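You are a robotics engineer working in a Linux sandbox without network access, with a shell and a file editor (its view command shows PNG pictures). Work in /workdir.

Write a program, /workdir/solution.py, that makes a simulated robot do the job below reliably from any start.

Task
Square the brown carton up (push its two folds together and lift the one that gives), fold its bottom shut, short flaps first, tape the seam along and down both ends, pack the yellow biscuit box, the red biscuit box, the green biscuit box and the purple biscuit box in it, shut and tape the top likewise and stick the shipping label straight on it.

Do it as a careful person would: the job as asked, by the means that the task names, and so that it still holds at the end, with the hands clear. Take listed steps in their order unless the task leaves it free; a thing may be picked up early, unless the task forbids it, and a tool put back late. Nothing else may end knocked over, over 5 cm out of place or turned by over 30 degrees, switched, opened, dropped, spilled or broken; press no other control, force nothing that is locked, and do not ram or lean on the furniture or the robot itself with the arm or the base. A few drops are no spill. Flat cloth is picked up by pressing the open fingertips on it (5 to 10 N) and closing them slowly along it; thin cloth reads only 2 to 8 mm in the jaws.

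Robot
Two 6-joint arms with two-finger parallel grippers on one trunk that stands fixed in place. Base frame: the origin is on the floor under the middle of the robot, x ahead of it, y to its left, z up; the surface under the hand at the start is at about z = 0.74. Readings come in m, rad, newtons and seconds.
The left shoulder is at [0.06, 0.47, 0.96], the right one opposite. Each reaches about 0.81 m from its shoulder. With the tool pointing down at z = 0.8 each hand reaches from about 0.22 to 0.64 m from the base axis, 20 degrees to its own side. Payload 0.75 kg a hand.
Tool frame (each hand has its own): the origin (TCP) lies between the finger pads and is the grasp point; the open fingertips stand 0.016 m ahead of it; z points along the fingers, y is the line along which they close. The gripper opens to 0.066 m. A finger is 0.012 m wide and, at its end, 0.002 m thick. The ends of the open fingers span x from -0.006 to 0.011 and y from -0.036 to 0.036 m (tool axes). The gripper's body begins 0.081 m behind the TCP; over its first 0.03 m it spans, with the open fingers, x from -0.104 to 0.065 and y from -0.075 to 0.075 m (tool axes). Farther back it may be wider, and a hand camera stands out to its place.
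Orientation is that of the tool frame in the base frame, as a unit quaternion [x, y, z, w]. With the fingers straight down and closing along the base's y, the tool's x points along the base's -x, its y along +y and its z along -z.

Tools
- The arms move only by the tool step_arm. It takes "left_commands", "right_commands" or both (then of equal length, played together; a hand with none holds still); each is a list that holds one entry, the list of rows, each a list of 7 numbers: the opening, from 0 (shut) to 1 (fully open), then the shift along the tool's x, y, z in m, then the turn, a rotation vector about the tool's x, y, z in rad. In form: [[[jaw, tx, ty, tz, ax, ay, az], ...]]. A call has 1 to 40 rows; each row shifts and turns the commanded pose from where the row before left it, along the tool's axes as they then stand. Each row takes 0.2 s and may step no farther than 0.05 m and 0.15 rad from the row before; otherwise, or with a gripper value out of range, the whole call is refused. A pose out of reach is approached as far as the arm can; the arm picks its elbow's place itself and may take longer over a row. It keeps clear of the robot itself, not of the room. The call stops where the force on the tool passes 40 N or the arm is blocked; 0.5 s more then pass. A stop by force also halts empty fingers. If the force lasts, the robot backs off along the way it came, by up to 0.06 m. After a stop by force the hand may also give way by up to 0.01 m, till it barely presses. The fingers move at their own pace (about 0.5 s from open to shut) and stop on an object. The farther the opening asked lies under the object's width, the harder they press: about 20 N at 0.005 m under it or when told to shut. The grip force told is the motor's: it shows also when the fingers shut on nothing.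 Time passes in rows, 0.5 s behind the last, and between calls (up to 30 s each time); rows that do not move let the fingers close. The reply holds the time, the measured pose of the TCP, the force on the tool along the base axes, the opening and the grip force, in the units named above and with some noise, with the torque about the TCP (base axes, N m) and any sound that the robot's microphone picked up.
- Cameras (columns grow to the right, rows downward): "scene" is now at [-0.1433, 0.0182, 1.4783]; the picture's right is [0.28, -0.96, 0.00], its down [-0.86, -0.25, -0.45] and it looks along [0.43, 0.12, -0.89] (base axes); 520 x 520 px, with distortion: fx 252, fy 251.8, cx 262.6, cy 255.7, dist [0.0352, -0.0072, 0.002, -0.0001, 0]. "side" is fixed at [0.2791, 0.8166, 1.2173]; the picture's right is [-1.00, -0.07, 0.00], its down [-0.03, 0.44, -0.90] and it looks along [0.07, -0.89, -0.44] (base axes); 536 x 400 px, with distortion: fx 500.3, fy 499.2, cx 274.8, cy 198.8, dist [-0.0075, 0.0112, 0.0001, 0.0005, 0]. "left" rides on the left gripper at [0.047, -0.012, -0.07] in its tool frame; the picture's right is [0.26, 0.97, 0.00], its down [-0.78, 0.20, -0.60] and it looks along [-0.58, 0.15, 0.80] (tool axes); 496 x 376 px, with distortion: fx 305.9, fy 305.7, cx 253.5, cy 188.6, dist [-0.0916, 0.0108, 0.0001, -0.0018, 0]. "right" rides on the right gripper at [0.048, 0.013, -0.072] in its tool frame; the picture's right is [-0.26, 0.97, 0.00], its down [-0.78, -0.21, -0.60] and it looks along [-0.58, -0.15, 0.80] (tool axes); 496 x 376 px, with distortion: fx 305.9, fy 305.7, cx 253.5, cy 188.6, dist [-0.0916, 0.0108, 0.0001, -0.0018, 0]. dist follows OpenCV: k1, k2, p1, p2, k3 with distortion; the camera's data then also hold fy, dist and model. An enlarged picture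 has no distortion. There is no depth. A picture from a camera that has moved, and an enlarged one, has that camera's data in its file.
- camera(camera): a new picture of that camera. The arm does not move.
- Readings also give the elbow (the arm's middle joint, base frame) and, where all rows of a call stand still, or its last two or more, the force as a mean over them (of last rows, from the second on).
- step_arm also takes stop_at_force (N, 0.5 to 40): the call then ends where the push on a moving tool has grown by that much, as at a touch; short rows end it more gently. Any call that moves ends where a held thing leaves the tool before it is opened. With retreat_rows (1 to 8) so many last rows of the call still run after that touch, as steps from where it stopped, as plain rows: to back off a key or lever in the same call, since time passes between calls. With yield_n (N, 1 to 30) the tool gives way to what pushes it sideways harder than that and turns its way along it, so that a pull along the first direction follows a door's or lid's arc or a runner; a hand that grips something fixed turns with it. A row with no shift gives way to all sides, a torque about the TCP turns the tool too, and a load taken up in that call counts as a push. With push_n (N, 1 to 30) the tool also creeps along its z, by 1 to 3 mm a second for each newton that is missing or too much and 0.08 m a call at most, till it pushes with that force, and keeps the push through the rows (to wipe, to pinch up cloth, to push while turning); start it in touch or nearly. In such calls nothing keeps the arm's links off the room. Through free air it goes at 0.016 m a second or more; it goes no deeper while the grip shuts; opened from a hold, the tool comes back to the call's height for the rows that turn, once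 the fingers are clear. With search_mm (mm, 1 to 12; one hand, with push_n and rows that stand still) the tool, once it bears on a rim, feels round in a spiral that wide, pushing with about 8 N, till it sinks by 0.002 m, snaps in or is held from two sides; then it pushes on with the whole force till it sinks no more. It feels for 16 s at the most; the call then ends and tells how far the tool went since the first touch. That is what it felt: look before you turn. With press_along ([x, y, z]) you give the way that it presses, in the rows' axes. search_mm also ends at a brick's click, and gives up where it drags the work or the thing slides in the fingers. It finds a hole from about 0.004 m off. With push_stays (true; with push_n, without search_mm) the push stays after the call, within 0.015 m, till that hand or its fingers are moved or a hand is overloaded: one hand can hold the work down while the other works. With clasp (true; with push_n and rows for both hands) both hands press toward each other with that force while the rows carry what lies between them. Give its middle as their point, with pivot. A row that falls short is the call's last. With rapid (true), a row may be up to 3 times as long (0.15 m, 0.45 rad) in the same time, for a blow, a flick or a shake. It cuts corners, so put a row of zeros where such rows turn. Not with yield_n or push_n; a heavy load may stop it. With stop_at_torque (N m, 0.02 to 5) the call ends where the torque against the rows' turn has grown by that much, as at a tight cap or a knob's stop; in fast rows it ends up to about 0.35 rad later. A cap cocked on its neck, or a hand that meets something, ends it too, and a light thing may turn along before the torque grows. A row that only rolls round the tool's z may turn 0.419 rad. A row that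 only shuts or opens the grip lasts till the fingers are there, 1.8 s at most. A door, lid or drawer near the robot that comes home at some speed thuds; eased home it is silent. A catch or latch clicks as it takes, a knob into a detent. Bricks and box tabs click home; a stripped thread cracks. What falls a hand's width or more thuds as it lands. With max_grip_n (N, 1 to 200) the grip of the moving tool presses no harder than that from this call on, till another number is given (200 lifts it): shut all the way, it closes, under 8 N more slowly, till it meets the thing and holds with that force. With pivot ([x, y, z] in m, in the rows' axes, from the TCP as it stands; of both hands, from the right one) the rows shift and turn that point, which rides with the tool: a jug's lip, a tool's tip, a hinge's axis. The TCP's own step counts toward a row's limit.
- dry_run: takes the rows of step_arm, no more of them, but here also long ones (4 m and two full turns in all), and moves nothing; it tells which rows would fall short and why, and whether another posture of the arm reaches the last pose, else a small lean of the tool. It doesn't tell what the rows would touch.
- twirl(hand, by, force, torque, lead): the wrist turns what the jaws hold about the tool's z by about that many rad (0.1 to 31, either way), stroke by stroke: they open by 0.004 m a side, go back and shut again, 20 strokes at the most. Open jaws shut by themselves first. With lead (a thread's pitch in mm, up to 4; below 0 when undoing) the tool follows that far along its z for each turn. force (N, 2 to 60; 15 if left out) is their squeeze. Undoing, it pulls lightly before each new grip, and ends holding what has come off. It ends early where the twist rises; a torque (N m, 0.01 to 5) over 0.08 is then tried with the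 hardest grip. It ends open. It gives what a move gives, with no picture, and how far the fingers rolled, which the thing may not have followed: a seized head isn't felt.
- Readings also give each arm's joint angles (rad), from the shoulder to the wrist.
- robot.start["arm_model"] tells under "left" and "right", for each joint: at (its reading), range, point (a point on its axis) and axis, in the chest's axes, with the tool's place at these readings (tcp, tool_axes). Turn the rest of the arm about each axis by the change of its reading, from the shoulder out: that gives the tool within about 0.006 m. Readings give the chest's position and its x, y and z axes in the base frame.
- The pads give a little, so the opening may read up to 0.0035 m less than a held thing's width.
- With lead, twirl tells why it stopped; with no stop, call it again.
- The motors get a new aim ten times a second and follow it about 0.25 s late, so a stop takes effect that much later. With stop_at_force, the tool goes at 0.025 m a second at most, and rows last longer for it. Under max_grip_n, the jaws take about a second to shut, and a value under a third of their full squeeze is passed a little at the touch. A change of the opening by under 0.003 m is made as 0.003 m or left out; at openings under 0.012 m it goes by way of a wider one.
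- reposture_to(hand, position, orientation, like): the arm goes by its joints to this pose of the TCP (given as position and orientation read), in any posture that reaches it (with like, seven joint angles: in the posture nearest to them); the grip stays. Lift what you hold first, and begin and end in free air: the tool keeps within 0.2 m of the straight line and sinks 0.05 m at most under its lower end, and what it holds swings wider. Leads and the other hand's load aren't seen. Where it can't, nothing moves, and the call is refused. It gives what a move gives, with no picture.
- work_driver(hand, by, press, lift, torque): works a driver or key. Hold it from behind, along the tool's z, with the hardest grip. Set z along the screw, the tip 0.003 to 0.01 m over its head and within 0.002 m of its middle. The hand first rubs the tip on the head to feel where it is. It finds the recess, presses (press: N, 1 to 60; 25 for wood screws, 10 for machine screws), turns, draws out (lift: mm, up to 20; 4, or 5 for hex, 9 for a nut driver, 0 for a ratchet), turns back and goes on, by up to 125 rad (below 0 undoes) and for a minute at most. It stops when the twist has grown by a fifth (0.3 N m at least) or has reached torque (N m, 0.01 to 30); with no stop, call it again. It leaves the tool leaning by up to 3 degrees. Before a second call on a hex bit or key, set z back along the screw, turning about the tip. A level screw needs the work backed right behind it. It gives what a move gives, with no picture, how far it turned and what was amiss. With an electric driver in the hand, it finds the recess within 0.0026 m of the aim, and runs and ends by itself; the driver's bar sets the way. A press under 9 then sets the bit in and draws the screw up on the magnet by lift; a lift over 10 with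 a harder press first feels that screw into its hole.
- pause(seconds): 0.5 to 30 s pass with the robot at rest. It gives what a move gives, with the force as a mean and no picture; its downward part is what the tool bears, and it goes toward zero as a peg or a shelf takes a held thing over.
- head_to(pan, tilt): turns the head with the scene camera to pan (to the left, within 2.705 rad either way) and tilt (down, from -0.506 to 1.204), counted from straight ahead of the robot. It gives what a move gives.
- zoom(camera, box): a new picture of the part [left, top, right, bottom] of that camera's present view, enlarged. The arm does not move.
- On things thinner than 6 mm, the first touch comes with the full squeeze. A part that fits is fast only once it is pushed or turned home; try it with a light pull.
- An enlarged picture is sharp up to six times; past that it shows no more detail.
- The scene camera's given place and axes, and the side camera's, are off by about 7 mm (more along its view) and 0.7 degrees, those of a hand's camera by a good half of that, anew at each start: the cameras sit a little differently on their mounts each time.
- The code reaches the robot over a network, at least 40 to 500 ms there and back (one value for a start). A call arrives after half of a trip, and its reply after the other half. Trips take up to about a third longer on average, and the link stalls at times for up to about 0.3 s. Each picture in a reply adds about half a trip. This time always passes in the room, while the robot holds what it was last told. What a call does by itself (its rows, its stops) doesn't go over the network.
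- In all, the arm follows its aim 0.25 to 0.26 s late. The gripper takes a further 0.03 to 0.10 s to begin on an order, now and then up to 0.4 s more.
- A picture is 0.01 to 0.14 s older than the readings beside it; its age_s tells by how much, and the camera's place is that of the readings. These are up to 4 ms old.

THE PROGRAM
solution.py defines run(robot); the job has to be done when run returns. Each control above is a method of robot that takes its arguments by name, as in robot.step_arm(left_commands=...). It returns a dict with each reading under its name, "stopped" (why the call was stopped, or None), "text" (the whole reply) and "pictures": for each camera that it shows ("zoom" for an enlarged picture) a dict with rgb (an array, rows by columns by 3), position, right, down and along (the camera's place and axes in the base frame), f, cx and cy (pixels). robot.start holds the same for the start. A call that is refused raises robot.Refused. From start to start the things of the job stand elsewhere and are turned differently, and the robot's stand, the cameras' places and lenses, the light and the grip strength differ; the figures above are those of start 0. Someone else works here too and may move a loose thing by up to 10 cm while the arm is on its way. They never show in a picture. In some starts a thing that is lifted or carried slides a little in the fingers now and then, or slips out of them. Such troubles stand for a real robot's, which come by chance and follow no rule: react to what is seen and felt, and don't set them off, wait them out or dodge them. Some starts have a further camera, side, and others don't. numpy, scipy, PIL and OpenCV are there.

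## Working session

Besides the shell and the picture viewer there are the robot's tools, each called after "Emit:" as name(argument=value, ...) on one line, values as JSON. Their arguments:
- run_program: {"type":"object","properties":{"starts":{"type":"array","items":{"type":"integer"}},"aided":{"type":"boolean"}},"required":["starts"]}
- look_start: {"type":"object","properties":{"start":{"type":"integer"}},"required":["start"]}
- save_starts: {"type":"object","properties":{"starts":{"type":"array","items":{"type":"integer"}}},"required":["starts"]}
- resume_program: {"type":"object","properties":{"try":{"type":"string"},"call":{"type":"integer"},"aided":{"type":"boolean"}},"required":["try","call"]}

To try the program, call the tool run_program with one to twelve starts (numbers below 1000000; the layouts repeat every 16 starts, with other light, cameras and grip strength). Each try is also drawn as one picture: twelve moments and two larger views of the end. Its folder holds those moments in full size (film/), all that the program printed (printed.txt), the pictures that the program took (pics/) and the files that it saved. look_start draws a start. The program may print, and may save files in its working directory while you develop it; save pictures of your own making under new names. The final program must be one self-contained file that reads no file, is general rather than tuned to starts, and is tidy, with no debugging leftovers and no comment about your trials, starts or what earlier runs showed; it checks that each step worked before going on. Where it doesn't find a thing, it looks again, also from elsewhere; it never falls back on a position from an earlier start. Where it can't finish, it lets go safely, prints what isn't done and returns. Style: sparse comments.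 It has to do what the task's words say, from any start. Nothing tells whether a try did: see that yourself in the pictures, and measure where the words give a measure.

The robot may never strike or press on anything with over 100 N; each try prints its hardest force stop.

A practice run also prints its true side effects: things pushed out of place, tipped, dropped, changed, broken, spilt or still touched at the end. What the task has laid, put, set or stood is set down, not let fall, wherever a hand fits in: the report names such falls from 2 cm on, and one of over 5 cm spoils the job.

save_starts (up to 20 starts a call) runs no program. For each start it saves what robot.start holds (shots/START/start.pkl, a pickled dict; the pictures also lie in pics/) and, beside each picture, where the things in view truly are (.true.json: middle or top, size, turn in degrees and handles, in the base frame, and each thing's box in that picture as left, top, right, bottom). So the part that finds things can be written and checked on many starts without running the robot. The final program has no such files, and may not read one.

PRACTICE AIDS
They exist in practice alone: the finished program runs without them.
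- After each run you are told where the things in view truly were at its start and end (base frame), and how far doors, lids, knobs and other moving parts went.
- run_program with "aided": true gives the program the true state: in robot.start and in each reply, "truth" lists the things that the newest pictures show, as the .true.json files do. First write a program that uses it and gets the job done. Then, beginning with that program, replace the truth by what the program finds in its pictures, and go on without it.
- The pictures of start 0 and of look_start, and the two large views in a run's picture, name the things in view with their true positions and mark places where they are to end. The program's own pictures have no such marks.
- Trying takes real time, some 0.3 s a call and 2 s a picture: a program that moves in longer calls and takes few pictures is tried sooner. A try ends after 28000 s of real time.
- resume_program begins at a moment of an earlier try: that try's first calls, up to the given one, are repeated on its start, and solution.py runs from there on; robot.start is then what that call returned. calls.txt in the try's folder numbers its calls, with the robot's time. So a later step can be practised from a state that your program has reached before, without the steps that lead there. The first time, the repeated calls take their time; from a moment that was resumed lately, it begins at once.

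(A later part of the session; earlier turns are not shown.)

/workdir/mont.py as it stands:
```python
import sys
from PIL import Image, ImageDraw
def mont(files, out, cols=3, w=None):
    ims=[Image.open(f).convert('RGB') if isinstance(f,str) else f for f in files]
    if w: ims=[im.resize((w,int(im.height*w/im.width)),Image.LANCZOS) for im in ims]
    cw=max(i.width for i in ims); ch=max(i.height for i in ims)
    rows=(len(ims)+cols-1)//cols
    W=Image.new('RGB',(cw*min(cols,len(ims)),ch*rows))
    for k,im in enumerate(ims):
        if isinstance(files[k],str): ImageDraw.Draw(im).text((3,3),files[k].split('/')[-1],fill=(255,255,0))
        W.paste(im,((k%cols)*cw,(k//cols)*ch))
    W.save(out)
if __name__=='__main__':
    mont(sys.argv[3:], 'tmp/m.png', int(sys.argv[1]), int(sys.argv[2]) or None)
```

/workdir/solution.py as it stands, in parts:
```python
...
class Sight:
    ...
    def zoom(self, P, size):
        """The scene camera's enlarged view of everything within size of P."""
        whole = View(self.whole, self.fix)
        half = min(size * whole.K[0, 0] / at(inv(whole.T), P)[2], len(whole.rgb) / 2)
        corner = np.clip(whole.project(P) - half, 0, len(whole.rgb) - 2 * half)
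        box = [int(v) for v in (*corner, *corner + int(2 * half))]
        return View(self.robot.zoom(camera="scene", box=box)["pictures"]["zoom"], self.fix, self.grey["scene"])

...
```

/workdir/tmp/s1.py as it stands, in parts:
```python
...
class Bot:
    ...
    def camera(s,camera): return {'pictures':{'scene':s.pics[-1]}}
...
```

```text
truly, parts that move: brown carton back wall turns from 90 (shut) to 0 (open) degrees: 178 at the start, 178 to 178 on the way, 178 at the end; brown carton back top flap turns from 90 (shut) to 0 (open) degrees: 0 at the start, 0 to 0 on the way, 0 at the end; brown carton back bottom flap turns from 90 (shut) to 0 (open) degrees: 0 at the start, 0 to 0 on the way, 0 at the end; brown carton right bottom flap turns from 90 (shut) to 0 (open) degrees: -0 at the start, -0 to -0 on the way, -0 at the end; brown carton front top flap turns from 90 (shut) to 0 (open) degrees: 0 at the start, 0 to 0 on the way, 0 at the end; brown carton left wall turns from 90 (shut) to 0 (open) degrees: 2 at the start, 2 to 2 on the way, 2 at the end; brown carton left bottom flap turns from 90 (shut) to 0 (open) degrees: 0 at the start, 0 to 0 on the way, 0 at the end; brown carton front bottom flap turns from 90 (shut) to 0 (open) degrees: 0 at the start, 0 to 0.1 on the way, 0.1 at the end
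Stopped because stopped in row 7 (left hand): the force on the tool passed its limit at 67 N (the readings are from after the stop); the commanded pose is now the measured one. Not done: squaring the carton, standing it bottom up, folding the bottom, taping the bottom, tipping it over, standing it top up, opening it wide, packing the boxes, folding the top, taping the top, sticking the label on.

start 72: the program ran to its end; ended at 1719 s after 887 calls; force stops 0; side effects: none; picture: runs/114_start72/film.png
truly, at the start (base frame, m): yellow biscuit box middle [0.351, 0.206, 0.756], turned 88.0 degrees; brown carton inside top [0.261, 0.013, 0.811], turned -78.0 degrees; red biscuit box middle [0.521, 0.059, 0.756], turned 8.0 degrees; green biscuit box middle [0.512, -0.09, 0.756], turned 178.0 degrees; purple biscuit box middle [0.556, -0.197, 0.756], turned -39.0 degrees; shipping label middle [0.478, 0.17, 0.815], turned -79.0 degrees; brown carton left top flap middle [0.368, 0.069, 0.748], turned to 0.0 degrees (shut 90.0, open 0.0); brown carton left wall middle [0.293, 0.053, 0.748], turned to 2.0 degrees (shut 90.0, open 0.0); brown carton back wall middle [0.328, -0.111, 0.75], turned to 178.0 degrees (shut 90.0, open 0.0); brown carton back top flap middle [0.406, -0.094, 0.75], turned to 0.0 degrees (shut 90.0, open 0.0); brown carton front top flap middle [0.378, 0.038, 0.742], turned to 0.0 degrees (shut 90.0, open 0.0); brown carton left bottom flap middle [0.219, 0.038, 0.748], turned to 0.0 degrees (shut 90.0, open 0.0); brown carton back bottom flap middle [0.249, -0.127, 0.75], turned to 0.0 degrees (shut 90.0, open 0.0); label feeder middle [0.515, 0.178, 0.777], turned -79.0 degrees; red tape gun middle [0.449, -0.336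, 0.769], turned -2.0 degrees; brown carton front bottom flap middle [0.222, 0.005, 0.742], turned to 0.0 degrees (shut 90.0, open 0.0)
truly, at the end (base frame, m): brown carton middle [0.43, 0.005, 0.787], turned -61.0 degrees; yellow biscuit box middle [0.348, 0.043, 0.764], turned 27.0 degrees; brown carton inside top [0.369, -0.029, 0.748], turned -61.0 degrees; red biscuit box middle [0.381, -0.012, 0.762], turned 21.0 degrees; green biscuit box middle [0.414, -0.075, 0.764], turned -157.0 degrees; purple biscuit box middle [0.385, -0.027, 0.794], turned -155.0 degrees; shipping label middle [0.343, -0.044, 0.835], turned -150.0 degrees; cashew cookie middle [0.283, 0.453, 0.759], turned -90.0 degrees; tiffin handle middle [0.32, 0.595, 0.769], turned -90.0 degrees; baked pineapple tart middle [0.341, 0.453, 0.759], turned 51.0 degrees; black thumb nut middle [0.25, 0.563, 0.749], turned -90.0 degrees; baked pineapple tart middle [0.283, 0.395, 0.759], turned 4.0 degrees; chocolate tart middle [0.341, 0.395, 0.759], turned -43.0 degrees; chocolate tart middle [0.399, 0.453, 0.759], turned 4.0 degrees; chocolate tart middle [0.283, 0.337, 0.759], turned -90.0 degrees; chocolate tart middle [0.399, 0.395, 0.759], turned 51.0 degrees
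truly, parts that move: brown carton left top flap turns from 90 (shut) to 0 (open) degrees: 0 at the start, -1.1 to 134.8 on the way, 90 at the end; brown carton left wall turns from 90 (shut) to 0 (open) degrees: 2 at the start, 2 to 135 on the way, 90.4 at the end; brown carton back wall turns from 90 (shut) to 0 (open) degrees: 178 at the start, 45 to 178 on the way, 89.6 at the end; brown carton back top flap turns from 90 (shut) to 0 (open) degrees: 0 at the start, -0.7 to 90.4 on the way, 90.3 at the end; brown carton front top flap turns from 90 (shut) to 0 (open) degrees: 0 at the start, -74.1 to 90.4 on the way, 89.7 at the end; brown carton left bottom flap turns from 90 (shut) to 0 (open) degrees: 0 at the start, 0 to 141.9 on the way, 89.7 at the end; brown carton back bottom flap turns from 90 (shut) to 0 (open) degrees: 0 at the start, 0 to 90.5 on the way, 90 at the end; brown carton front bottom flap turns from 90 (shut) to 0 (open) degrees: 0 at the start, -1.2 to 90.5 on the way, 90 at the end
Done.

start 73: the program crashed; ended at 318 s after 179 calls; force stops 0; side effects: none; picture: runs/114_start73/film.png
truly, at the start (base frame, m): brown carton middle [0.333, -0.03, 0.742], turned -92.0 degrees; yellow biscuit box middle [0.448, 0.117, 0.756], turned -18.0 degrees; brown carton inside top [0.294, -0.028, 0.811], turned -92.0 degrees; red biscuit box middle [0.585, 0.002, 0.756], turned 97.0 degrees; green biscuit box middle [0.578, -0.109, 0.756], turned 19.0 degrees; purple biscuit box middle [0.591, -0.203, 0.756], turned -3.0 degrees; shipping label middle [0.541, 0.221, 0.815], turned -87.0 degrees; brown carton left wall middle [0.334, 0.003, 0.748], turned to 2.0 degrees (shut 90.0, open 0.0); brown carton left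 bottom flap middle [0.258, 0.006, 0.748], turned to 0.0 degrees (shut 90.0, open 0.0); brown carton left top flap middle [0.411, 0.0, 0.748], turned to 0.0 degrees (shut 90.0, open 0.0); chocolate tart middle [0.333, 0.337, 0.759], turned -90.0 degrees; brown carton front bottom flap middle [0.253, -0.027, 0.742], turned to 0.0 degrees (shut 90.0, open 0.0); cashew cookie middle [0.391, 0.337, 0.759], turned 4.0 degrees; brown carton front top flap middle [0.413, -0.033, 0.742], turned to 0.0 degrees (shut 90.0, open 0.0); cashew cookie middle [0.449, 0.337, 0.759], turned 51.0 degrees; label feeder middle [0.579, 0.223, 0.777], turned -87.0 degrees
truly, at the end (base frame, m): brown carton middle [0.336, 0.014, 0.76], turned -93.0 degrees; yellow biscuit box middle [0.449, 0.12, 0.756], turned -16.0 degrees; brown carton inside top [0.295, 0.006, 0.828], turned -93.0 degrees; red biscuit box middle [0.585, 0.002, 0.756], turned 97.0 degrees; green biscuit box middle [0.578, -0.109, 0.756], turned 19.0 degrees; purple biscuit box middle [0.591, -0.203, 0.756], turned -3.0 degrees; shipping label middle [0.541, 0.221, 0.815], turned -87.0 degrees; cashew cookie middle [0.333, 0.453, 0.759], turned -90.0 degrees; black thumb nut middle [0.3, 0.563, 0.749], turned -90.0 degrees; tiffin handle middle [0.37, 0.595, 0.769], turned -90.0 degrees; baked pineapple tart middle [0.333, 0.395, 0.759], turned 4.0 degrees; baked pineapple tart middle [0.391, 0.453, 0.759], turned 51.0 degrees; chocolate tart middle [0.391, 0.395, 0.759], turned -43.0 degrees; chocolate tart middle [0.333, 0.337, 0.759], turned -90.0 degrees; chocolate tart middle [0.449, 0.453, 0.759], turned 4.0 degrees; cashew cookie middle [0.391, 0.337, 0.759], turned 4.0 degrees
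truly, parts that move: brown carton left wall turns from 90 (shut) to 0 (open) degrees: 2 at the start, 2 to 7 on the way, 7 at the end; brown carton left bottom flap turns from 90 (shut) to 0 (open) degrees: 0 at the start, 0 to 0 on the way, 0 at the end; brown carton left top flap turns from 90 (shut) to 0 (open) degrees: 0 at the start, -0.3 to 0 on the way, -0.3 at the end; brown carton front bottom flap turns from 90 (shut) to 0 (open) degrees: 0 at the start, 0 to 0.4 on the way, 0.4 at the end; brown carton front top flap turns from 90 (shut) to 0 (open) degrees: 0 at the start, 0 to 1.1 on the way, 1.1 at the end; brown carton back wall turns from 90 (shut) to 0 (open) degrees: 178 at the start, 173 to 178 on the way, 173 at the end; brown carton back top flap turns from 90 (shut) to 0 (open) degrees: 0 at the start, 0 to 0 on the way, 0 at the end; brown carton back bottom flap turns from 90 (shut) to 0 (open) degrees: 0 at the start, -0.1 to 0 on the way, -0.1 at the end
Traceback (most recent call last):
  File "solution.py", line 2323, in run
    work[n](job)
    ~~~~~~~^^^^^
  File "solution.py", line 2072, in square_up
    open_up(self, F)
    ~~~~~~~^^^^^^^^^
  File "solution.py", line 2046, in open_up
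    job.C = job.perform(Job.square, [(F, angle, travel, *hand) for travel, hand in ways])
            ~~~~~~~~~~~^^^^^^^^^^^^^^^^^^^^^^^^^^^^^^^^^^^^^^^^^^^^^^^^^^^^^^^^^^^^^^^^^^
  File "solution.py", line 1372, in perform
    return step(self, *self.choose(step, choices)[0])
                       ~~~~~~~~~~~^^^^^^^^^^^^^^^
  File "solution.py", line 1355, in choose
    value = self.rating(step, choice, merit + handicap) - handicap
            ~~~~~~~~~~~^^^^^^^^^^^^^^^^^^^^^^^^^^^^^^^^
  File "solution.py", line 1343, in rating
    step(trial, *choice)
    ~~~~^^^^^^^^^^^^^^^^
  File "solution.py", line 1468, in square
    rig.settle(*HANDS[shut:], within=0.0007)
                ~~~~~^^^^^^^
TypeError: slice indices must be integers or None or have an __index__ method

start 75: the program ran to its end; ended at 1588 s after 816 calls; force stops 0; side effects: none; picture: runs/114_start75/film.png
truly, at the start (base frame, m): brown carton middle [0.316, -0.116, 0.742], turned -103.0 degrees; yellow biscuit box middle [0.323, 0.062, 0.756], turned -27.0 degrees; brown carton inside top [0.278, -0.107, 0.811], turned -103.0 degrees; red biscuit box middle [0.526, -0.102, 0.756], turned -23.0 degrees; green biscuit box middle [0.531, -0.201, 0.756], turned -23.0 degrees; purple biscuit box middle [0.451, -0.306, 0.756], turned 47.0 degrees; shipping label middle [0.483, 0.1, 0.815], turned -83.0 degrees; brown carton back top flap middle [0.363, -0.266, 0.75], turned to 0.0 degrees (shut 90.0, open 0.0); brown carton back wall middle [0.285, -0.247, 0.75], turned to 178.0 degrees (shut 90.0, open 0.0); label feeder middle [0.521, 0.105, 0.777], turned -83.0 degrees; brown carton left wall middle [0.324, -0.084, 0.748], turned to 2.0 degrees (shut 90.0,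 open 0.0); brown carton back bottom flap middle [0.207, -0.229, 0.75], turned to 0.0 degrees (shut 90.0, open 0.0); cashew cookie middle [0.341, 0.237, 0.759], turned 4.0 degrees; brown carton left bottom flap middle [0.249, -0.067, 0.748], turned to 0.0 degrees (shut 90.0, open 0.0); cashew cookie middle [0.399, 0.237, 0.759], turned 51.0 degrees; brown carton front top flap middle [0.394, -0.135, 0.742], turned to 0.0 degrees (shut 90.0, open 0.0)
truly, at the end (base frame, m): brown carton middle [0.432, 0.001, 0.787], turned -64.0 degrees; yellow biscuit box middle [0.359, 0.038, 0.764], turned -151.0 degrees; brown carton inside top [0.37, -0.03, 0.748], turned -64.0 degrees; red biscuit box middle [0.386, -0.015, 0.76], turned 25.0 degrees; green biscuit box middle [0.412, -0.079, 0.764], turned -159.0 degrees; purple biscuit box middle [0.386, -0.021, 0.793], turned 26.0 degrees; shipping label middle [0.398, -0.012, 0.835], turned -153.0 degrees; tiffin handle middle [0.32, 0.495, 0.769], turned -90.0 degrees; black thumb nut middle [0.25, 0.463, 0.749], turned -90.0 degrees; red tape gun middle [0.363, -0.443, 0.769], turned -16.0 degrees; cashew cookie middle [0.283, 0.353, 0.759], turned -90.0 degrees; baked pineapple tart middle [0.341, 0.353, 0.759], turned 51.0 degrees; yellow tiffin tier middle [0.295, 0.65, 0.755], turned 0.0 degrees; tiffin carrier base middle [0.44, 0.5, 0.803], turned -90.0 degrees; chocolate tart middle [0.399, 0.353, 0.759], turned 4.0 degrees; baked pineapple tart middle [0.283, 0.295, 0.759], turned 4.0 degrees
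truly, parts that move: brown carton back top flap turns from 90 (shut) to 0 (open) degrees: 0 at the start, -0.4 to 90.4 on the way, 90.1 at the end; brown carton back wall turns from 90 (shut) to 0 (open) degrees: 178 at the start, 45 to 178 on the way, 90.1 at the end; brown carton left wall turns from 90 (shut) to 0 (open) degrees: 2 at the start, 2 to 135 on the way, 89.9 at the end; brown carton back bottom flap turns from 90 (shut) to 0 (open) degrees: 0 at the start, 0 to 90.4 on the way, 90 at the end; brown carton left bottom flap turns from 90 (shut) to 0 (open) degrees: 0 at the start, -1.1 to 141.7 on the way, 89.7 at the end; brown carton front top flap turns from 90 (shut) to 0 (open) degrees: 0 at the start, -74.6 to 90.4 on the way, 90.1 at the end; brown carton left top flap turns from 90 (shut) to 0 (open) degrees: 0 at the start, -1.6 to 134.7 on the way, 89.8 at the end; brown carton front bottom flap turns from 90 (shut) to 0 (open) degrees: 0 at the start, -1.5 to 90.4 on the way, 90 at the end
Done.

start 76: the program ran to its end; ended at 1788 s after 849 calls; force stops 0; side effects: none; picture: runs/114_start76/film.png
truly, at the start (base frame, m): brown carton middle [0.38, 0.102, 0.742], turned -90.0 degrees; yellow biscuit box middle [0.565, 0.163, 0.756], turned 2.0 degrees; brown carton inside top [0.34, 0.102, 0.811], turned -90.0 degrees; red biscuit box middle [0.565, 0.079, 0.756], turned -1.0 degrees; green biscuit box middle [0.565, -0.005, 0.756], turned 1.0 degrees; purple biscuit box middle [0.552, -0.08, 0.756], turned 15.0 degrees; shipping label middle [0.483, 0.3, 0.815], turned -90.0 degrees; brown carton left wall middle [0.38, 0.135, 0.748], turned to 2.0 degrees (shut 90.0, open 0.0); brown carton left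 bottom flap middle [0.304, 0.135, 0.748], turned to 0.0 degrees (shut 90.0, open 0.0); brown carton left top flap middle [0.456, 0.135, 0.748], turned to 0.0 degrees (shut 90.0, open 0.0); brown carton front bottom flap middle [0.3, 0.102, 0.742], turned to 0.0 degrees (shut 90.0, open 0.0); label feeder middle [0.521, 0.3, 0.777], turned -90.0 degrees; brown carton front top flap middle [0.46, 0.102, 0.742], turned to 0.0 degrees (shut 90.0, open 0.0); chocolate tart middle [0.333, 0.437, 0.759], turned -90.0 degrees; cashew cookie middle [0.391, 0.437, 0.759], turned 4.0 degrees; brown carton back bottom flap middle [0.3, -0.032, 0.75], turned to 0.0 degrees (shut 90.0, open 0.0)
truly, at the end (base frame, m): brown carton middle [0.427, 0.008, 0.787], turned -62.0 degrees; yellow biscuit box middle [0.35, 0.046, 0.764], turned 30.0 degrees; brown carton inside top [0.366, -0.025, 0.748], turned -62.0 degrees; red biscuit box middle [0.373, -0.011, 0.762], turned 28.0 degrees; green biscuit box middle [0.411, -0.066, 0.764], turned 25.0 degrees; purple biscuit box middle [0.38, -0.022, 0.794], turned 26.0 degrees; shipping label middle [0.337, -0.038, 0.835], turned -151.0 degrees; baked pineapple tart middle [0.333, 0.495, 0.759], turned 4.0 degrees; cashew cookie middle [0.333, 0.553, 0.759], turned -90.0 degrees; chocolate tart middle [0.333, 0.437, 0.759], turned -90.0 degrees; chocolate tart middle [0.391, 0.495, 0.759], turned -43.0 degrees; baked pineapple tart middle [0.391, 0.553, 0.759], turned 51.0 degrees; cashew cookie middle [0.391, 0.437, 0.759], turned 4.0 degrees; tart board middle [0.42, 0.495, 0.744], turned -90.0 degrees; chocolate tart middle [0.449, 0.495, 0.759], turned 51.0 degrees; black thumb nut middle [0.3, 0.663, 0.749], turned -90.0 degrees
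truly, parts that move: brown carton left wall turns from 90 (shut) to 0 (open) degrees: 2 at the start, 2 to 135 on the way, 90.4 at the end; brown carton left bottom flap turns from 90 (shut) to 0 (open) degrees: 0 at the start, -1.6 to 142.2 on the way, 89.7 at the end; brown carton left top flap turns from 90 (shut) to 0 (open) degrees: 0 at the start, -0.3 to 134.7 on the way, 90 at the end; brown carton front bottom flap turns from 90 (shut) to 0 (open) degrees: 0 at the start, -2 to 90.6 on the way, 90 at the end; brown carton front top flap turns from 90 (shut) to 0 (open) degrees: 0 at the start, -75.2 to 90.4 on the way, 89.9 at the end; brown carton back bottom flap turns from 90 (shut) to 0 (open) degrees: 0 at the start, 0 to 90.6 on the way, 90 at the end; brown carton back wall turns from 90 (shut) to 0 (open) degrees: 178 at the start, 45 to 178 on the way, 89.6 at the end; brown carton back top flap turns from 90 (shut) to 0 (open) degrees: 0 at the start, -0.4 to 90.4 on the way, 90.3 at the end
Done.

start 78: the program ran to its end; ended at 1880 s after 938 calls; force stops 0; side effects: none; picture: runs/114_start78/film.png
truly, at the start (base frame, m): brown carton middle [0.352, 0.121, 0.742], turned -85.0 degrees; yellow biscuit box middle [0.601, 0.156, 0.756], turned -3.0 degrees; brown carton inside top [0.312, 0.117, 0.811], turned -85.0 degrees; red biscuit box middle [0.565, 0.079, 0.756], turned -1.0 degrees; green biscuit box middle [0.576, -0.008, 0.756], turned 27.0 degrees; purple biscuit box middle [0.583, -0.091, 0.756], turned -177.0 degrees; shipping label middle [0.535, 0.295, 0.815], turned -99.0 degrees; brown carton back wall middle [0.364, -0.013, 0.75], turned to 178.0 degrees (shut 90.0, open 0.0); brown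 carton left wall middle [0.349, 0.153, 0.748], turned to 2.0 degrees (shut 90.0, open 0.0); brown carton back bottom flap middle [0.284, -0.021, 0.75], turned to 0.0 degrees (shut 90.0, open 0.0); brown carton left top flap middle [0.424, 0.161, 0.748], turned to 0.0 degrees (shut 90.0, open 0.0); brown carton back top flap middle [0.444, -0.006, 0.75], turned to 0.0 degrees (shut 90.0, open 0.0); brown carton left bottom flap middle [0.273, 0.146, 0.748], turned to 0.0 degrees (shut 90.0, open 0.0); brown carton front top flap middle [0.431, 0.128, 0.742], turned to 0.0 degrees (shut 90.0, open 0.0); brown carton front bottom flap middle [0.272, 0.114, 0.742], turned to 0.0 degrees (shut 90.0, open 0.0); red tape gun middle [0.406, -0.233, 0.769], turned -2.0 degrees
truly, at the end (base frame, m): brown carton middle [0.431, 0.006, 0.787], turned -62.0 degrees; yellow biscuit box middle [0.353, 0.041, 0.764], turned 32.0 degrees; brown carton inside top [0.37, -0.027, 0.748], turned -62.0 degrees; red biscuit box middle [0.382, -0.013, 0.76], turned 29.0 degrees; green biscuit box middle [0.411, -0.073, 0.764], turned 23.0 degrees; purple biscuit box middle [0.383, -0.021, 0.793], turned -154.0 degrees; shipping label middle [0.342, -0.044, 0.835], turned -152.0 degrees; baked pineapple tart middle [0.333, 0.495, 0.759], turned 4.0 degrees; cashew cookie middle [0.333, 0.553, 0.759], turned -90.0 degrees; chocolate tart middle [0.333, 0.437, 0.759], turned -90.0 degrees; chocolate tart middle [0.391, 0.495, 0.759], turned -43.0 degrees; baked pineapple tart middle [0.391, 0.553, 0.759], turned 51.0 degrees; cashew cookie middle [0.391, 0.437, 0.759], turned 4.0 degrees; black thumb nut middle [0.3, 0.663, 0.749], turned -90.0 degrees; tart board middle [0.42, 0.495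, 0.744], turned -90.0 degrees; chocolate tart middle [0.449, 0.495, 0.759], turned 51.0 degrees
truly, parts that move: brown carton back wall turns from 90 (shut) to 0 (open) degrees: 178 at the start, 45 to 178 on the way, 89.8 at the end; brown carton left wall turns from 90 (shut) to 0 (open) degrees: 2 at the start, 2 to 135 on the way, 90.2 at the end; brown carton back bottom flap turns from 90 (shut) to 0 (open) degrees: 0 at the start, 0 to 90.6 on the way, 90 at the end; brown carton left top flap turns from 90 (shut) to 0 (open) degrees: 0 at the start, -1.2 to 134.6 on the way, 90 at the end; brown carton back top flap turns from 90 (shut) to 0 (open) degrees: 0 at the start, -0.2 to 90.4 on the way, 90.3 at the end; brown carton left bottom flap turns from 90 (shut) to 0 (open) degrees: 0 at the start, -1.5 to 142.1 on the way, 89.7 at the end; brown carton front top flap turns from 90 (shut) to 0 (open) degrees: 0 at the start, -73.8 to 90.4 on the way, 89.9 at the end; brown carton front bottom flap turns from 90 (shut) to 0 (open) degrees: 0 at the start, -0.2 to 90.7 on the way, 90 at the end
Done.

start 79: the program ran to its end; ended at 1634 s after 798 calls; force stops 0; side effects: none; picture: runs/114_start79/film.png
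truly, at the start (base frame, m): brown carton middle [0.287, 0.097, 0.742], turned -64.0 degrees; yellow biscuit box middle [0.284, 0.282, 0.756], turned -77.0 degrees; brown carton inside top [0.251, 0.08, 0.811], turned -64.0 degrees; red biscuit box middle [0.523, 0.06, 0.756], turned 114.0 degrees; green biscuit box middle [0.538, -0.086, 0.756], turned 123.0 degrees; purple biscuit box middle [0.477, 0.183, 0.756], turned 13.0 degrees; shipping label middle [0.493, 0.319, 0.815], turned -92.0 degrees; cashew cookie middle [0.399, 0.437, 0.759], turned 51.0 degrees; baked pineapple tart middle [0.457, 0.437, 0.759], turned -43.0 degrees; label feeder middle [0.531, 0.318, 0.777], turned -92.0 degrees; cashew cookie middle [0.341, 0.437, 0.759], turned 4.0 degrees; chocolate tart middle [0.399, 0.495, 0.759], turned 51.0 degrees; cashew cookie middle [0.457, 0.495, 0.759], turned -43.0 degrees; chocolate tart middle [0.341, 0.495, 0.759], turned -43.0 degrees; chocolate tart middle [0.283, 0.437, 0.759], turned -90.0 degrees; tart board middle [0.37, 0.495, 0.744], turned -90.0 degrees
truly, at the end (base frame, m): brown carton middle [0.433, 0.002, 0.787], turned -62.0 degrees; yellow biscuit box middle [0.353, 0.037, 0.764], turned -149.0 degrees; brown carton inside top [0.372, -0.031, 0.748], turned -62.0 degrees; red biscuit box middle [0.387, -0.014, 0.76], turned -152.0 degrees; green biscuit box middle [0.417, -0.074, 0.764], turned 21.0 degrees; purple biscuit box middle [0.386, -0.024, 0.793], turned 27.0 degrees; shipping label middle [0.345, -0.046, 0.835], turned -152.0 degrees; baked pineapple tart middle [0.283, 0.495, 0.759], turned 4.0 degrees; cashew cookie middle [0.283, 0.553, 0.759], turned -90.0 degrees; chocolate tart middle [0.283, 0.437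, 0.759], turned -90.0 degrees; chocolate tart middle [0.341, 0.495, 0.759], turned -43.0 degrees; baked pineapple tart middle [0.341, 0.553, 0.759], turned 51.0 degrees; cashew cookie middle [0.341, 0.437, 0.759], turned 4.0 degrees; chocolate tart middle [0.399, 0.495, 0.759], turned 51.0 degrees; tart board middle [0.37, 0.495, 0.744], turned -90.0 degrees; chocolate tart middle [0.399, 0.553, 0.759], turned 4.0 degrees
truly, parts that move: brown carton back wall turns from 90 (shut) to 0 (open) degrees: 178 at the start, 45 to 178 on the way, 90.1 at the end; brown carton back bottom flap turns from 90 (shut) to 0 (open) degrees: 0 at the start, -0.6 to 90.4 on the way, 90 at the end; brown carton front bottom flap turns from 90 (shut) to 0 (open) degrees: 0 at the start, -0.1 to 90.4 on the way, 90 at the end; brown carton back top flap turns from 90 (shut) to 0 (open) degrees: 0 at the start, -0.4 to 90.4 on the way, 90.4 at the end; brown carton left top flap turns from 90 (shut) to 0 (open) degrees: 0 at the start, -1 to 134.6 on the way, 90 at the end; brown carton front top flap turns from 90 (shut) to 0 (open) degrees: 0 at the start, -74.1 to 90.4 on the way, 90 at the end; brown carton left wall turns from 90 (shut) to 0 (open) degrees: 2 at the start, 2 to 135 on the way, 89.9 at the end; brown carton left bottom flap turns from 90 (shut) to 0 (open) degrees: 0 at the start, -1.6 to 142.1 on the way, 89.7 at the end
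Done.
```

```bash
cd /workdir; ls runs/114_start70/film; sed -n '118,175p' runs/114_start70/calls.txt | awk '{printf "%s:%s:%s ", $1,$2,substr($4,1,4)}'; echo; sed -n '118,179p' runs/114_start73/calls.txt | awk '{printf "%s:%s:%s ", $1,$2,substr($4,1,4)}'; ls runs/114_start73/pics | tail -12; ls runs/114_start70/pics/*.png | tail -42 | xargs -n1 basename | tr '\n' ' '
```

```text
00_0s.png
01_15s.png
02_38s.png
03_58s.png
04_82s.png
05_107s.png
06_135s.png
07_198s.png
08_237s.png
09_281s.png
10_351s.png
11_390s.png
118:170.8:paus 119:184.4:paus 120:191.3:zoom 121:193.5:step 122:198.2:step 123:202.3:step 124:203.9:step 125:204.1:zoom 126:205.7:step 127:206.9:step 128:207.9:step 129:208.9:step 130:210.3:step 131:213.6:step 132:214.9:step 133:216.1:step 134:217.4:step 135:218.8:step 136:219.8:step 137:224.3:step 138:228.3:step 139:228.4:zoom 140:229.1:zoom 141:229.4:zoom 142:229.6:zoom 143:229.9:zoom 144:230.2:zoom 145:230.4:zoom 146:231.7:paus 147:233.2:step 148:236.8:step 149:239.6:step 150:241.6:step 151:242.8:step 152:244.2:step 153:245.4:step 154:247.0:step 155:248.6:step 156:250.2:step 157:251.6:step 158:254.9:step 159:257.5:step 160:257.6:zoom 161:257.9:zoom 162:258.2:zoom 163:258.4:zoom 164:258.7:zoom 165:259.0:zoom 166:266.6:zoom 167:269.0:step 168:272.7:step 169:275.5:step 170:277.5:step 171:278.8:step 172:280.2:step 173:281.4:step 174:283.0:step 175:284.5:step 
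118:190.0:zoom 119:191.3:paus 120:194.4:zoom 121:196.6:step 122:200.3:step 123:203.1:step 124:205.1:step 125:206.1:step 126:207.1:step 127:207.2:zoom 128:209.4:step 129:210.4:step 130:211.4:step 131:212.4:step 132:213.4:step 133:214.4:step 134:215.4:step 135:217.1:step 136:218.1:step 137:219.1:step 138:220.1:step 139:221.1:step 140:221.9:step 141:223.4:step 142:224.5:step 143:225.5:step 144:226.9:step 145:228.9:step 146:230.1:step 147:231.3:step 148:235.2:step 149:238.1:step 150:239.3:step 151:240.7:step 152:241.9:step 153:243.6:step 154:245.0:step 155:246.6:step 156:248.0:step 157:249.5:step 158:251.0:step 159:251.1:zoom 160:251.3:zoom 161:251.6:zoom 162:251.9:zoom 163:252.2:zoom 164:252.5:zoom 165:253.8:paus 166:256.8:zoom 167:257.3:zoom 168:263.6:zoom 169:275.9:step 170:279.7:step 171:280.9:step 172:281.1:came 173:284.9:step 174:295.6:step 175:300.6:step 176:301.8:step 177:301.9:came 178:307.0:step 179:318.3:paus 191_zoom.json
191_zoom.png
193_zoom.json
193_zoom.png
194_zoom.json
194_zoom.png
195_zoom.json
195_zoom.png
201_right.json
201_right.png
207_left.json
207_left.png
133_zoom.png 134_zoom.png 135_zoom.png 136_zoom.png 137_zoom.png 141_zoom.png 147_zoom.png 163_zoom.png 164_zoom.png 165_zoom.png 166_zoom.png 167_zoom.png 168_zoom.png 169_zoom.png 186_zoom.png 187_zoom.png 188_zoom.png 189_zoom.png 190_zoom.png 191_zoom.png 192_zoom.png 208_zoom.png 209_zoom.png 210_zoom.png 211_zoom.png 212_zoom.png 213_zoom.png 216_zoom.png 231_zoom.png 232_zoom.png 233_zoom.png 234_zoom.png 235_zoom.png 236_zoom.png 237_zoom.png 253_zoom.png 254_zoom.png 255_zoom.png 256_zoom.png 257_zoom.png 258_zoom.png 259_zoom.png 
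```

View /workdir/runs/114_start73/film.png

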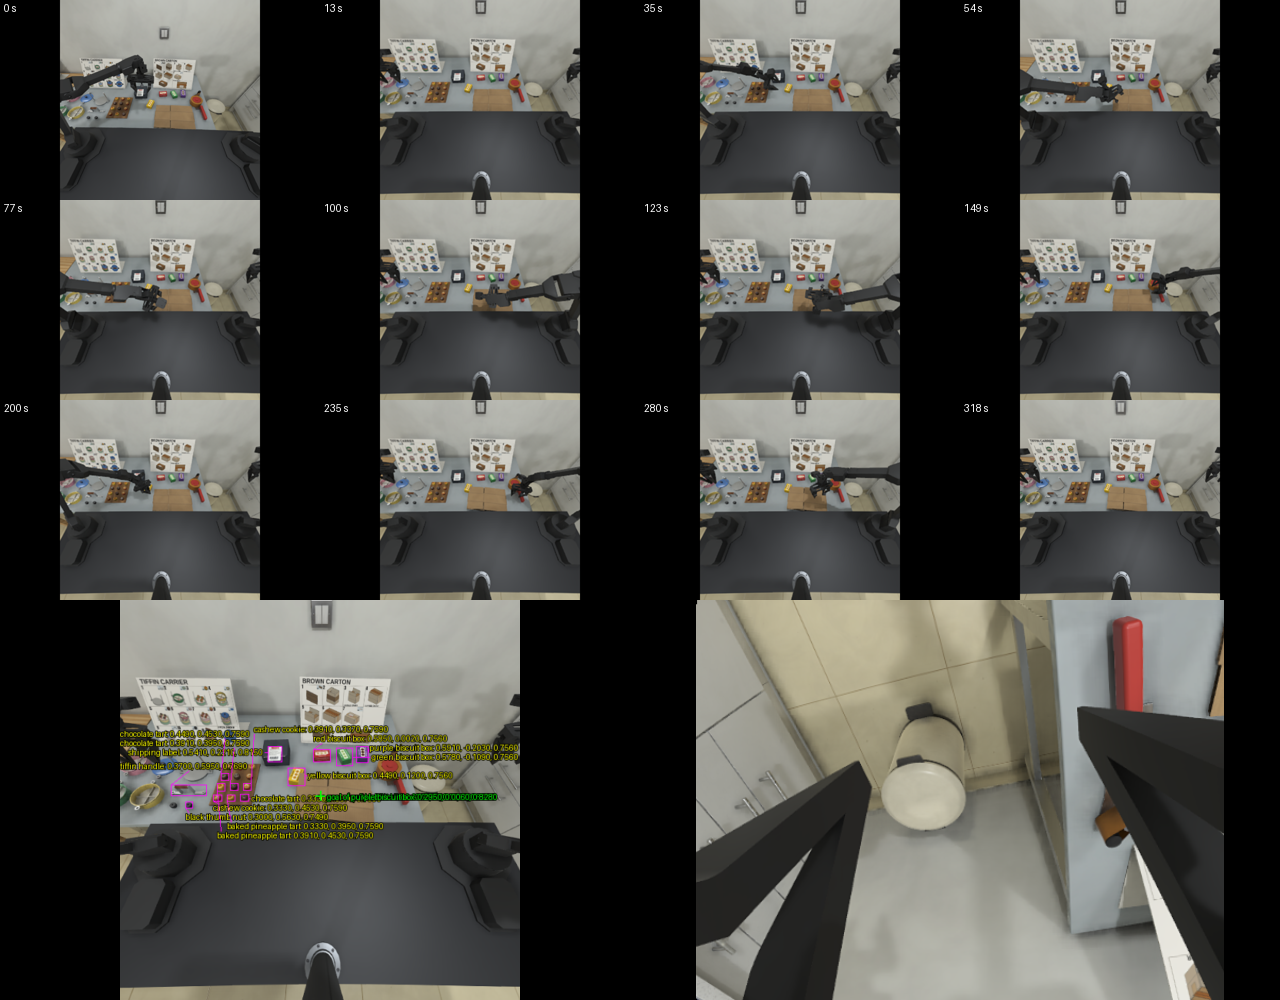

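```bash
cd /workdir; A=runs/114_start70; B=runs/114_start73; python3 mont.py 4 400 $A/pics/163_zoom.png $A/pics/186_zoom.png $A/film/09_281s.png $A/film/10_351s.png $B/pics/147_zoom.png $B/pics/191_zoom.png $B/pics/193_zoom.png $B/pics/207_left.png 2>&1 | tail -1; ls $B/pics/*.png | tail -22 | xargs -n1 basename | tr '\n' ' '; grep -h "step 1 " -A22 runs/111_start54/log.txt | cut -c1-150
```

```text
FileNotFoundError: [Errno 2] No such file or directory: 'runs/114_start73/pics/147_zoom.png'
131_zoom.png 132_zoom.png 133_zoom.png 134_zoom.png 136_zoom.png 137_zoom.png 138_zoom.png 139_zoom.png 140_zoom.png 142_zoom.png 150_zoom.png 186_zoom.png 187_zoom.png 188_zoom.png 189_zoom.png 190_zoom.png 191_zoom.png 193_zoom.png 194_zoom.png 195_zoom.png 201_right.png 207_left.png ## step 1 squaring the carton try 0 call 111 t=149 real=364
  120 see carton [0.368 -0.024 -23.6 2.98] 0.79 ?
  rated drag 0.98 [(0.368 -0.024 -24) (0.320 -0.020 0) 0 0.015]
  short [-6.77 -5.18] [-0.107 -1.14] 3.34 8.38
  short [1.17 -1.25] [-0.37 0.792] 3.34 8.38
  short [0.812 0.0834] [-0.0882 1.44] 3.34 8.38
  144 see carton [0.324 -0.0173 -1.72 3.1] 0.82 ?
  short [-4.54 -2.72] [0.158 -1.75] 3.1 8.54
  short [-1.57 -1.43] [1.06 -0.45] 3.1 8.54
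  short [0.164 -0.947] [0.679 0.0856] 3.1 8.54
  172 see carton [0.319 -0.0183 0.447 3.09] 0.81 ?
  rated square 0.55 [(0.319 -0.018 0) 2 0.09 -0.035 27]
  felt [6.98 2.52]
  ahead 6 0.512
  ahead 7.5 1.21
  ahead 13 0.606
  ahead 20 0.154
  201 30: lag [-5 -0 -2] [0 0 -0] o 0.0 66.0 0.308 -0.031 4 th30 
  ahead 30 0.721
  ahead 45 4.88
  ahead 60 7.06
  205 75: lag [-4 3 -5] [0 -0 -1] o 0.0 66.0 0.308 -0.085 6 th72 
  ahead 75 5.68
```

```bash
cd /workdir; A=runs/114_start70; B=runs/114_start73; python3 mont.py 4 400 $A/pics/147_zoom.png $A/pics/169_zoom.png $A/film/09_281s.png $A/film/10_351s.png $B/pics/150_zoom.png $B/pics/191_zoom.png $B/pics/193_zoom.png $B/pics/207_left.png 2>&1 | tail -1; grep -h "rated square" runs/111*/log.txt runs/096*/log.txt | sort | uniq -c
```

```text
      1   rated square 0.55 [(0.319 -0.018 0) 2 0.09 -0.035 27]
      1   rated square 0.62 [(0.336 0.034 1) 2 0.12 -0.025 15]
      1   rated square 0.71 [(0.320 -0.018 0) 2 0.09 -0.035 27]
      1   rated square 0.82 [(0.321 0.111 -1) 2 0.12 -0.025 21]
      1   rated square 0.85 [(0.331 0.002 -0) 2 0.09 -0.025 15]
      1   rated square 0.90 [(0.335 -0.019 -0) 2 0.06 -0.025 15]
      1   rated square 0.94 [(0.337 -0.019 0) 2 0.03 -0.025 15]
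      1   rated square 0.95 [(0.335 0.020 0) 2 0.09 -0.025 15]
      1   rated square 0.96 [(0.335 0.021 1) 2 0.12 -0.025 27]
      1   rated square 0.99 [(0.333 -0.018 2) 2 0.09 -0.025 0]
      1   rated square 0.99 [(0.336 -0.069 -0) 2 0.03 -0.025 0]
```

View /workdir/tmp/m.png

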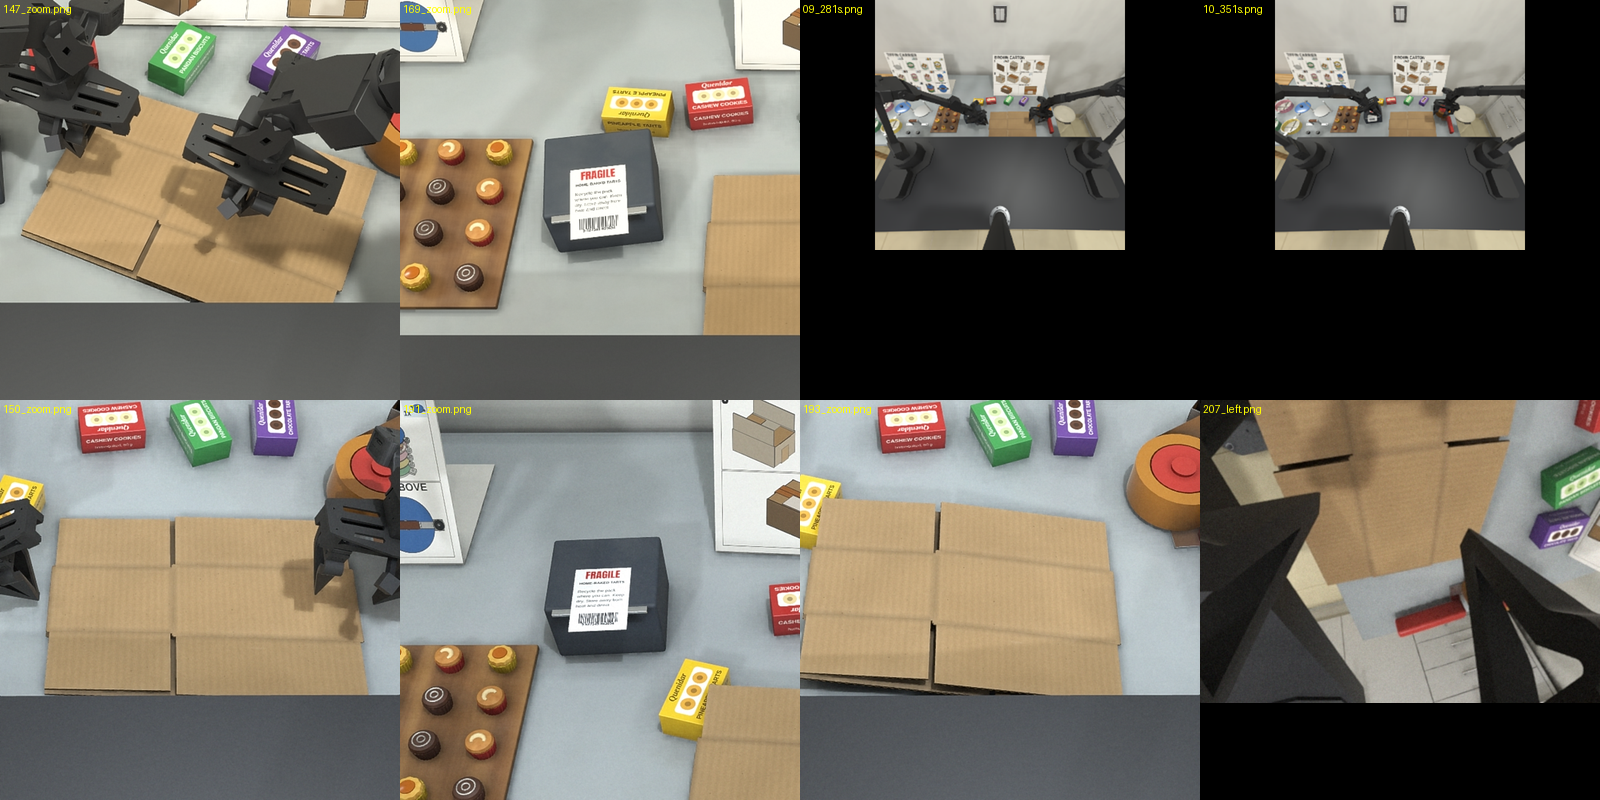

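```bash
cd /workdir; cat > tmp/peek.py <<'E'
import cv2, numpy as np
def run(robot):
    s = robot.start
    with open("log.txt", "w") as f:
        print("\n".join(l[:200] for l in s["text"].split("\n") if not l.startswith(("truth", "chest", "head"))), file=f)
        for n, box in enumerate(BOXES):
            r = robot.zoom(camera="scene", box=box); cv2.imwrite(f"z{n}.jpg", r["pictures"]["zoom"]["rgb"][..., ::-1])
        for t in r.get("truth", []):
            if "carton" in t["name"] and "flap" not in t["name"]: print(t["name"], t.get("centre"), t.get("tilt"), t.get("now"), file=f)
        for c in ("left", "right", "side"):
            try: cv2.imwrite(f"{c}.jpg", robot.camera(camera=c)["pictures"][c]["rgb"][..., ::-1])
            except Exception: pass
E
(cat tmp/peek.py; echo "BOXES=[[160,180,270,290]]") > solution.py
```

```text
(no output)
```

Emit:
resume_program(try="114_start70", call=150, aided=true)

```text
start 70: the program ran to its end; ended at 242 s after 4 calls; force stops 1, the hardest at 47 N; side effects: parcel label is still touched; picture: runs/115_start70/film.png
truly, at the start (base frame, m): brown carton middle [0.367, -0.024, 0.742], turned -114.0 degrees; yellow biscuit box middle [0.523, 0.175, 0.756], turned 85.0 degrees; brown carton inside top [0.331, -0.008, 0.811], turned -114.0 degrees; red biscuit box middle [0.538, 0.074, 0.756], turned -81.0 degrees; green biscuit box middle [0.541, -0.07, 0.756], turned -31.0 degrees; purple biscuit box middle [0.534, -0.194, 0.756], turned -35.0 degrees; shipping label middle [0.345, 0.192, 0.815], turned -82.0 degrees; label feeder middle [0.382, 0.197, 0.777], turned -82.0 degrees; cashew cookie middle [0.399, 0.337, 0.759], turned 51.0 degrees; baked pineapple tart middle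 [0.457, 0.337, 0.759], turned -43.0 degrees; cashew cookie middle [0.341, 0.337, 0.759], turned 4.0 degrees; brown carton back wall middle [0.313, -0.147, 0.75], turned to 178.0 degrees (shut 90.0, open 0.0); brown carton back top flap middle [0.386, -0.179, 0.75], turned to 0.0 degrees (shut 90.0, open 0.0); chocolate tart middle [0.283, 0.337, 0.759], turned -90.0 degrees; brown carton back bottom flap middle [0.239, -0.115, 0.75], turned to 0.0 degrees (shut 90.0, open 0.0); chocolate tart middle [0.399, 0.395, 0.759], turned 51.0 degrees
truly, at the end (base frame, m): brown carton middle [0.319, -0.019, 0.742], turned -91.0 degrees; yellow biscuit box middle [0.523, 0.175, 0.756], turned 85.0 degrees; brown carton inside top [0.28, -0.019, 0.811], turned -91.0 degrees; red biscuit box middle [0.538, 0.074, 0.756], turned -81.0 degrees; green biscuit box middle [0.541, -0.07, 0.756], turned -31.0 degrees; purple biscuit box middle [0.534, -0.194, 0.756], turned -35.0 degrees; shipping label middle [0.345, 0.192, 0.815], turned -82.0 degrees; brown carton back wall middle [0.318, -0.154, 0.75], turned to 178.0 degrees (shut 90.0, open 0.0); brown carton left wall middle [0.32, 0.013, 0.748], turned to 2.0 degrees (shut 90.0, open 0.0); brown carton left bottom flap middle [0.243, 0.014, 0.748], turned to 0.0 degrees (shut 90.0, open 0.0); brown carton back bottom flap middle [0.238, -0.153, 0.75], turned to 0.0 degrees (shut 90.0, open 0.0); brown carton back top flap middle [0.398, -0.155, 0.75], turned to 0.0 degrees (shut 90.0, open 0.0); label feeder middle [0.382, 0.197, 0.777], turned -82.0 degrees; brown carton left top flap middle [0.396, 0.013, 0.748], turned to 0.0 degrees (shut 90.0, open 0.0); red tape gun middle [0.389, -0.336, 0.769], turned -1.0 degrees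; brown carton front bottom flap middle [0.239, -0.018, 0.742], turned to 0.1 degrees (shut 90.0, open 0.0)
truly, parts that move: brown carton back wall turns from 90 (shut) to 0 (open) degrees: 178 at the start, 178 to 178 on the way, 178 at the end; brown carton back top flap turns from 90 (shut) to 0 (open) degrees: 0 at the start, 0 to 0 on the way, 0 at the end; brown carton back bottom flap turns from 90 (shut) to 0 (open) degrees: 0 at the start, 0 to 0 on the way, 0 at the end; brown carton right bottom flap turns from 90 (shut) to 0 (open) degrees: -0 at the start, -0 to -0 on the way, -0 at the end; brown carton front top flap turns from 90 (shut) to 0 (open) degrees: 0 at the start, 0 to 0 on the way, 0 at the end; brown carton left wall turns from 90 (shut) to 0 (open) degrees: 2 at the start, 2 to 2 on the way, 2 at the end; brown carton left bottom flap turns from 90 (shut) to 0 (open) degrees: 0 at the start, 0 to 0 on the way, 0 at the end; brown carton front bottom flap turns from 90 (shut) to 0 (open) degrees: 0 at the start, 0 to 0.1 on the way, 0.1 at the end
```

```bash
cd /workdir; R=runs/115_start70; cat $R/log.txt; python3 mont.py 3 500 $R/z0.jpg $R/left.jpg $(ls $R/side.jpg 2>/dev/null); (cat tmp/peek.py; echo "BOXES=[[200,190,340,330]]") > solution.py
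```

```text
time_s: 241.6
left_position: [0.3013, 0.0994, 0.7987]
left_orientation: [0.029, 0.952, -0.304, 0.018]
left_ft_force: [-0.4, 0.4, 1.5]
left_torque: [0.6, -0.08, 0.19]
left_opening: 0.0
left_grip_force: 0.1
left_joint angles: [0.819, 0.428, 0.0, 2.11, 1.3, 0.41, -0.421]
left_elbow: [0.182, 0.3391, 1.2081]
right_position: [0.3139, -0.2392, 0.7984]
right_orientation: [0.009, 0.991, 0.131, -0.013]
right_ft_force: [1.0, -0.2, -4.6]
right_torque: [0.02, -0.06, 0.08]
right_opening: 0.0657
right_grip_force: 0.1
right_joint angles: [0.606, 0.269, 0.0, 2.241, 0.452, 0.545, 0.244]
right_elbow: [0.1731, -0.392, 1.233]
left joints allow a turn about the tool's z of: [2.618, -3.491]
right joints allow a turn about the tool's z of: [2.793, -3.316]
stops so far: 1, the hardest at 47 N
stopped in row 7 (left hand): the force on the tool passed its limit at 47 N (the readings are from after the stop); the commanded pose is now the measured one
brown carton [0.319, -0.019, 0.742] 0 None
brown carton inside None None None
brown carton back wall [0.318, -0.154, 0.75] None 178.0
brown carton left wall [0.32, 0.013, 0.748] None 2.0
```

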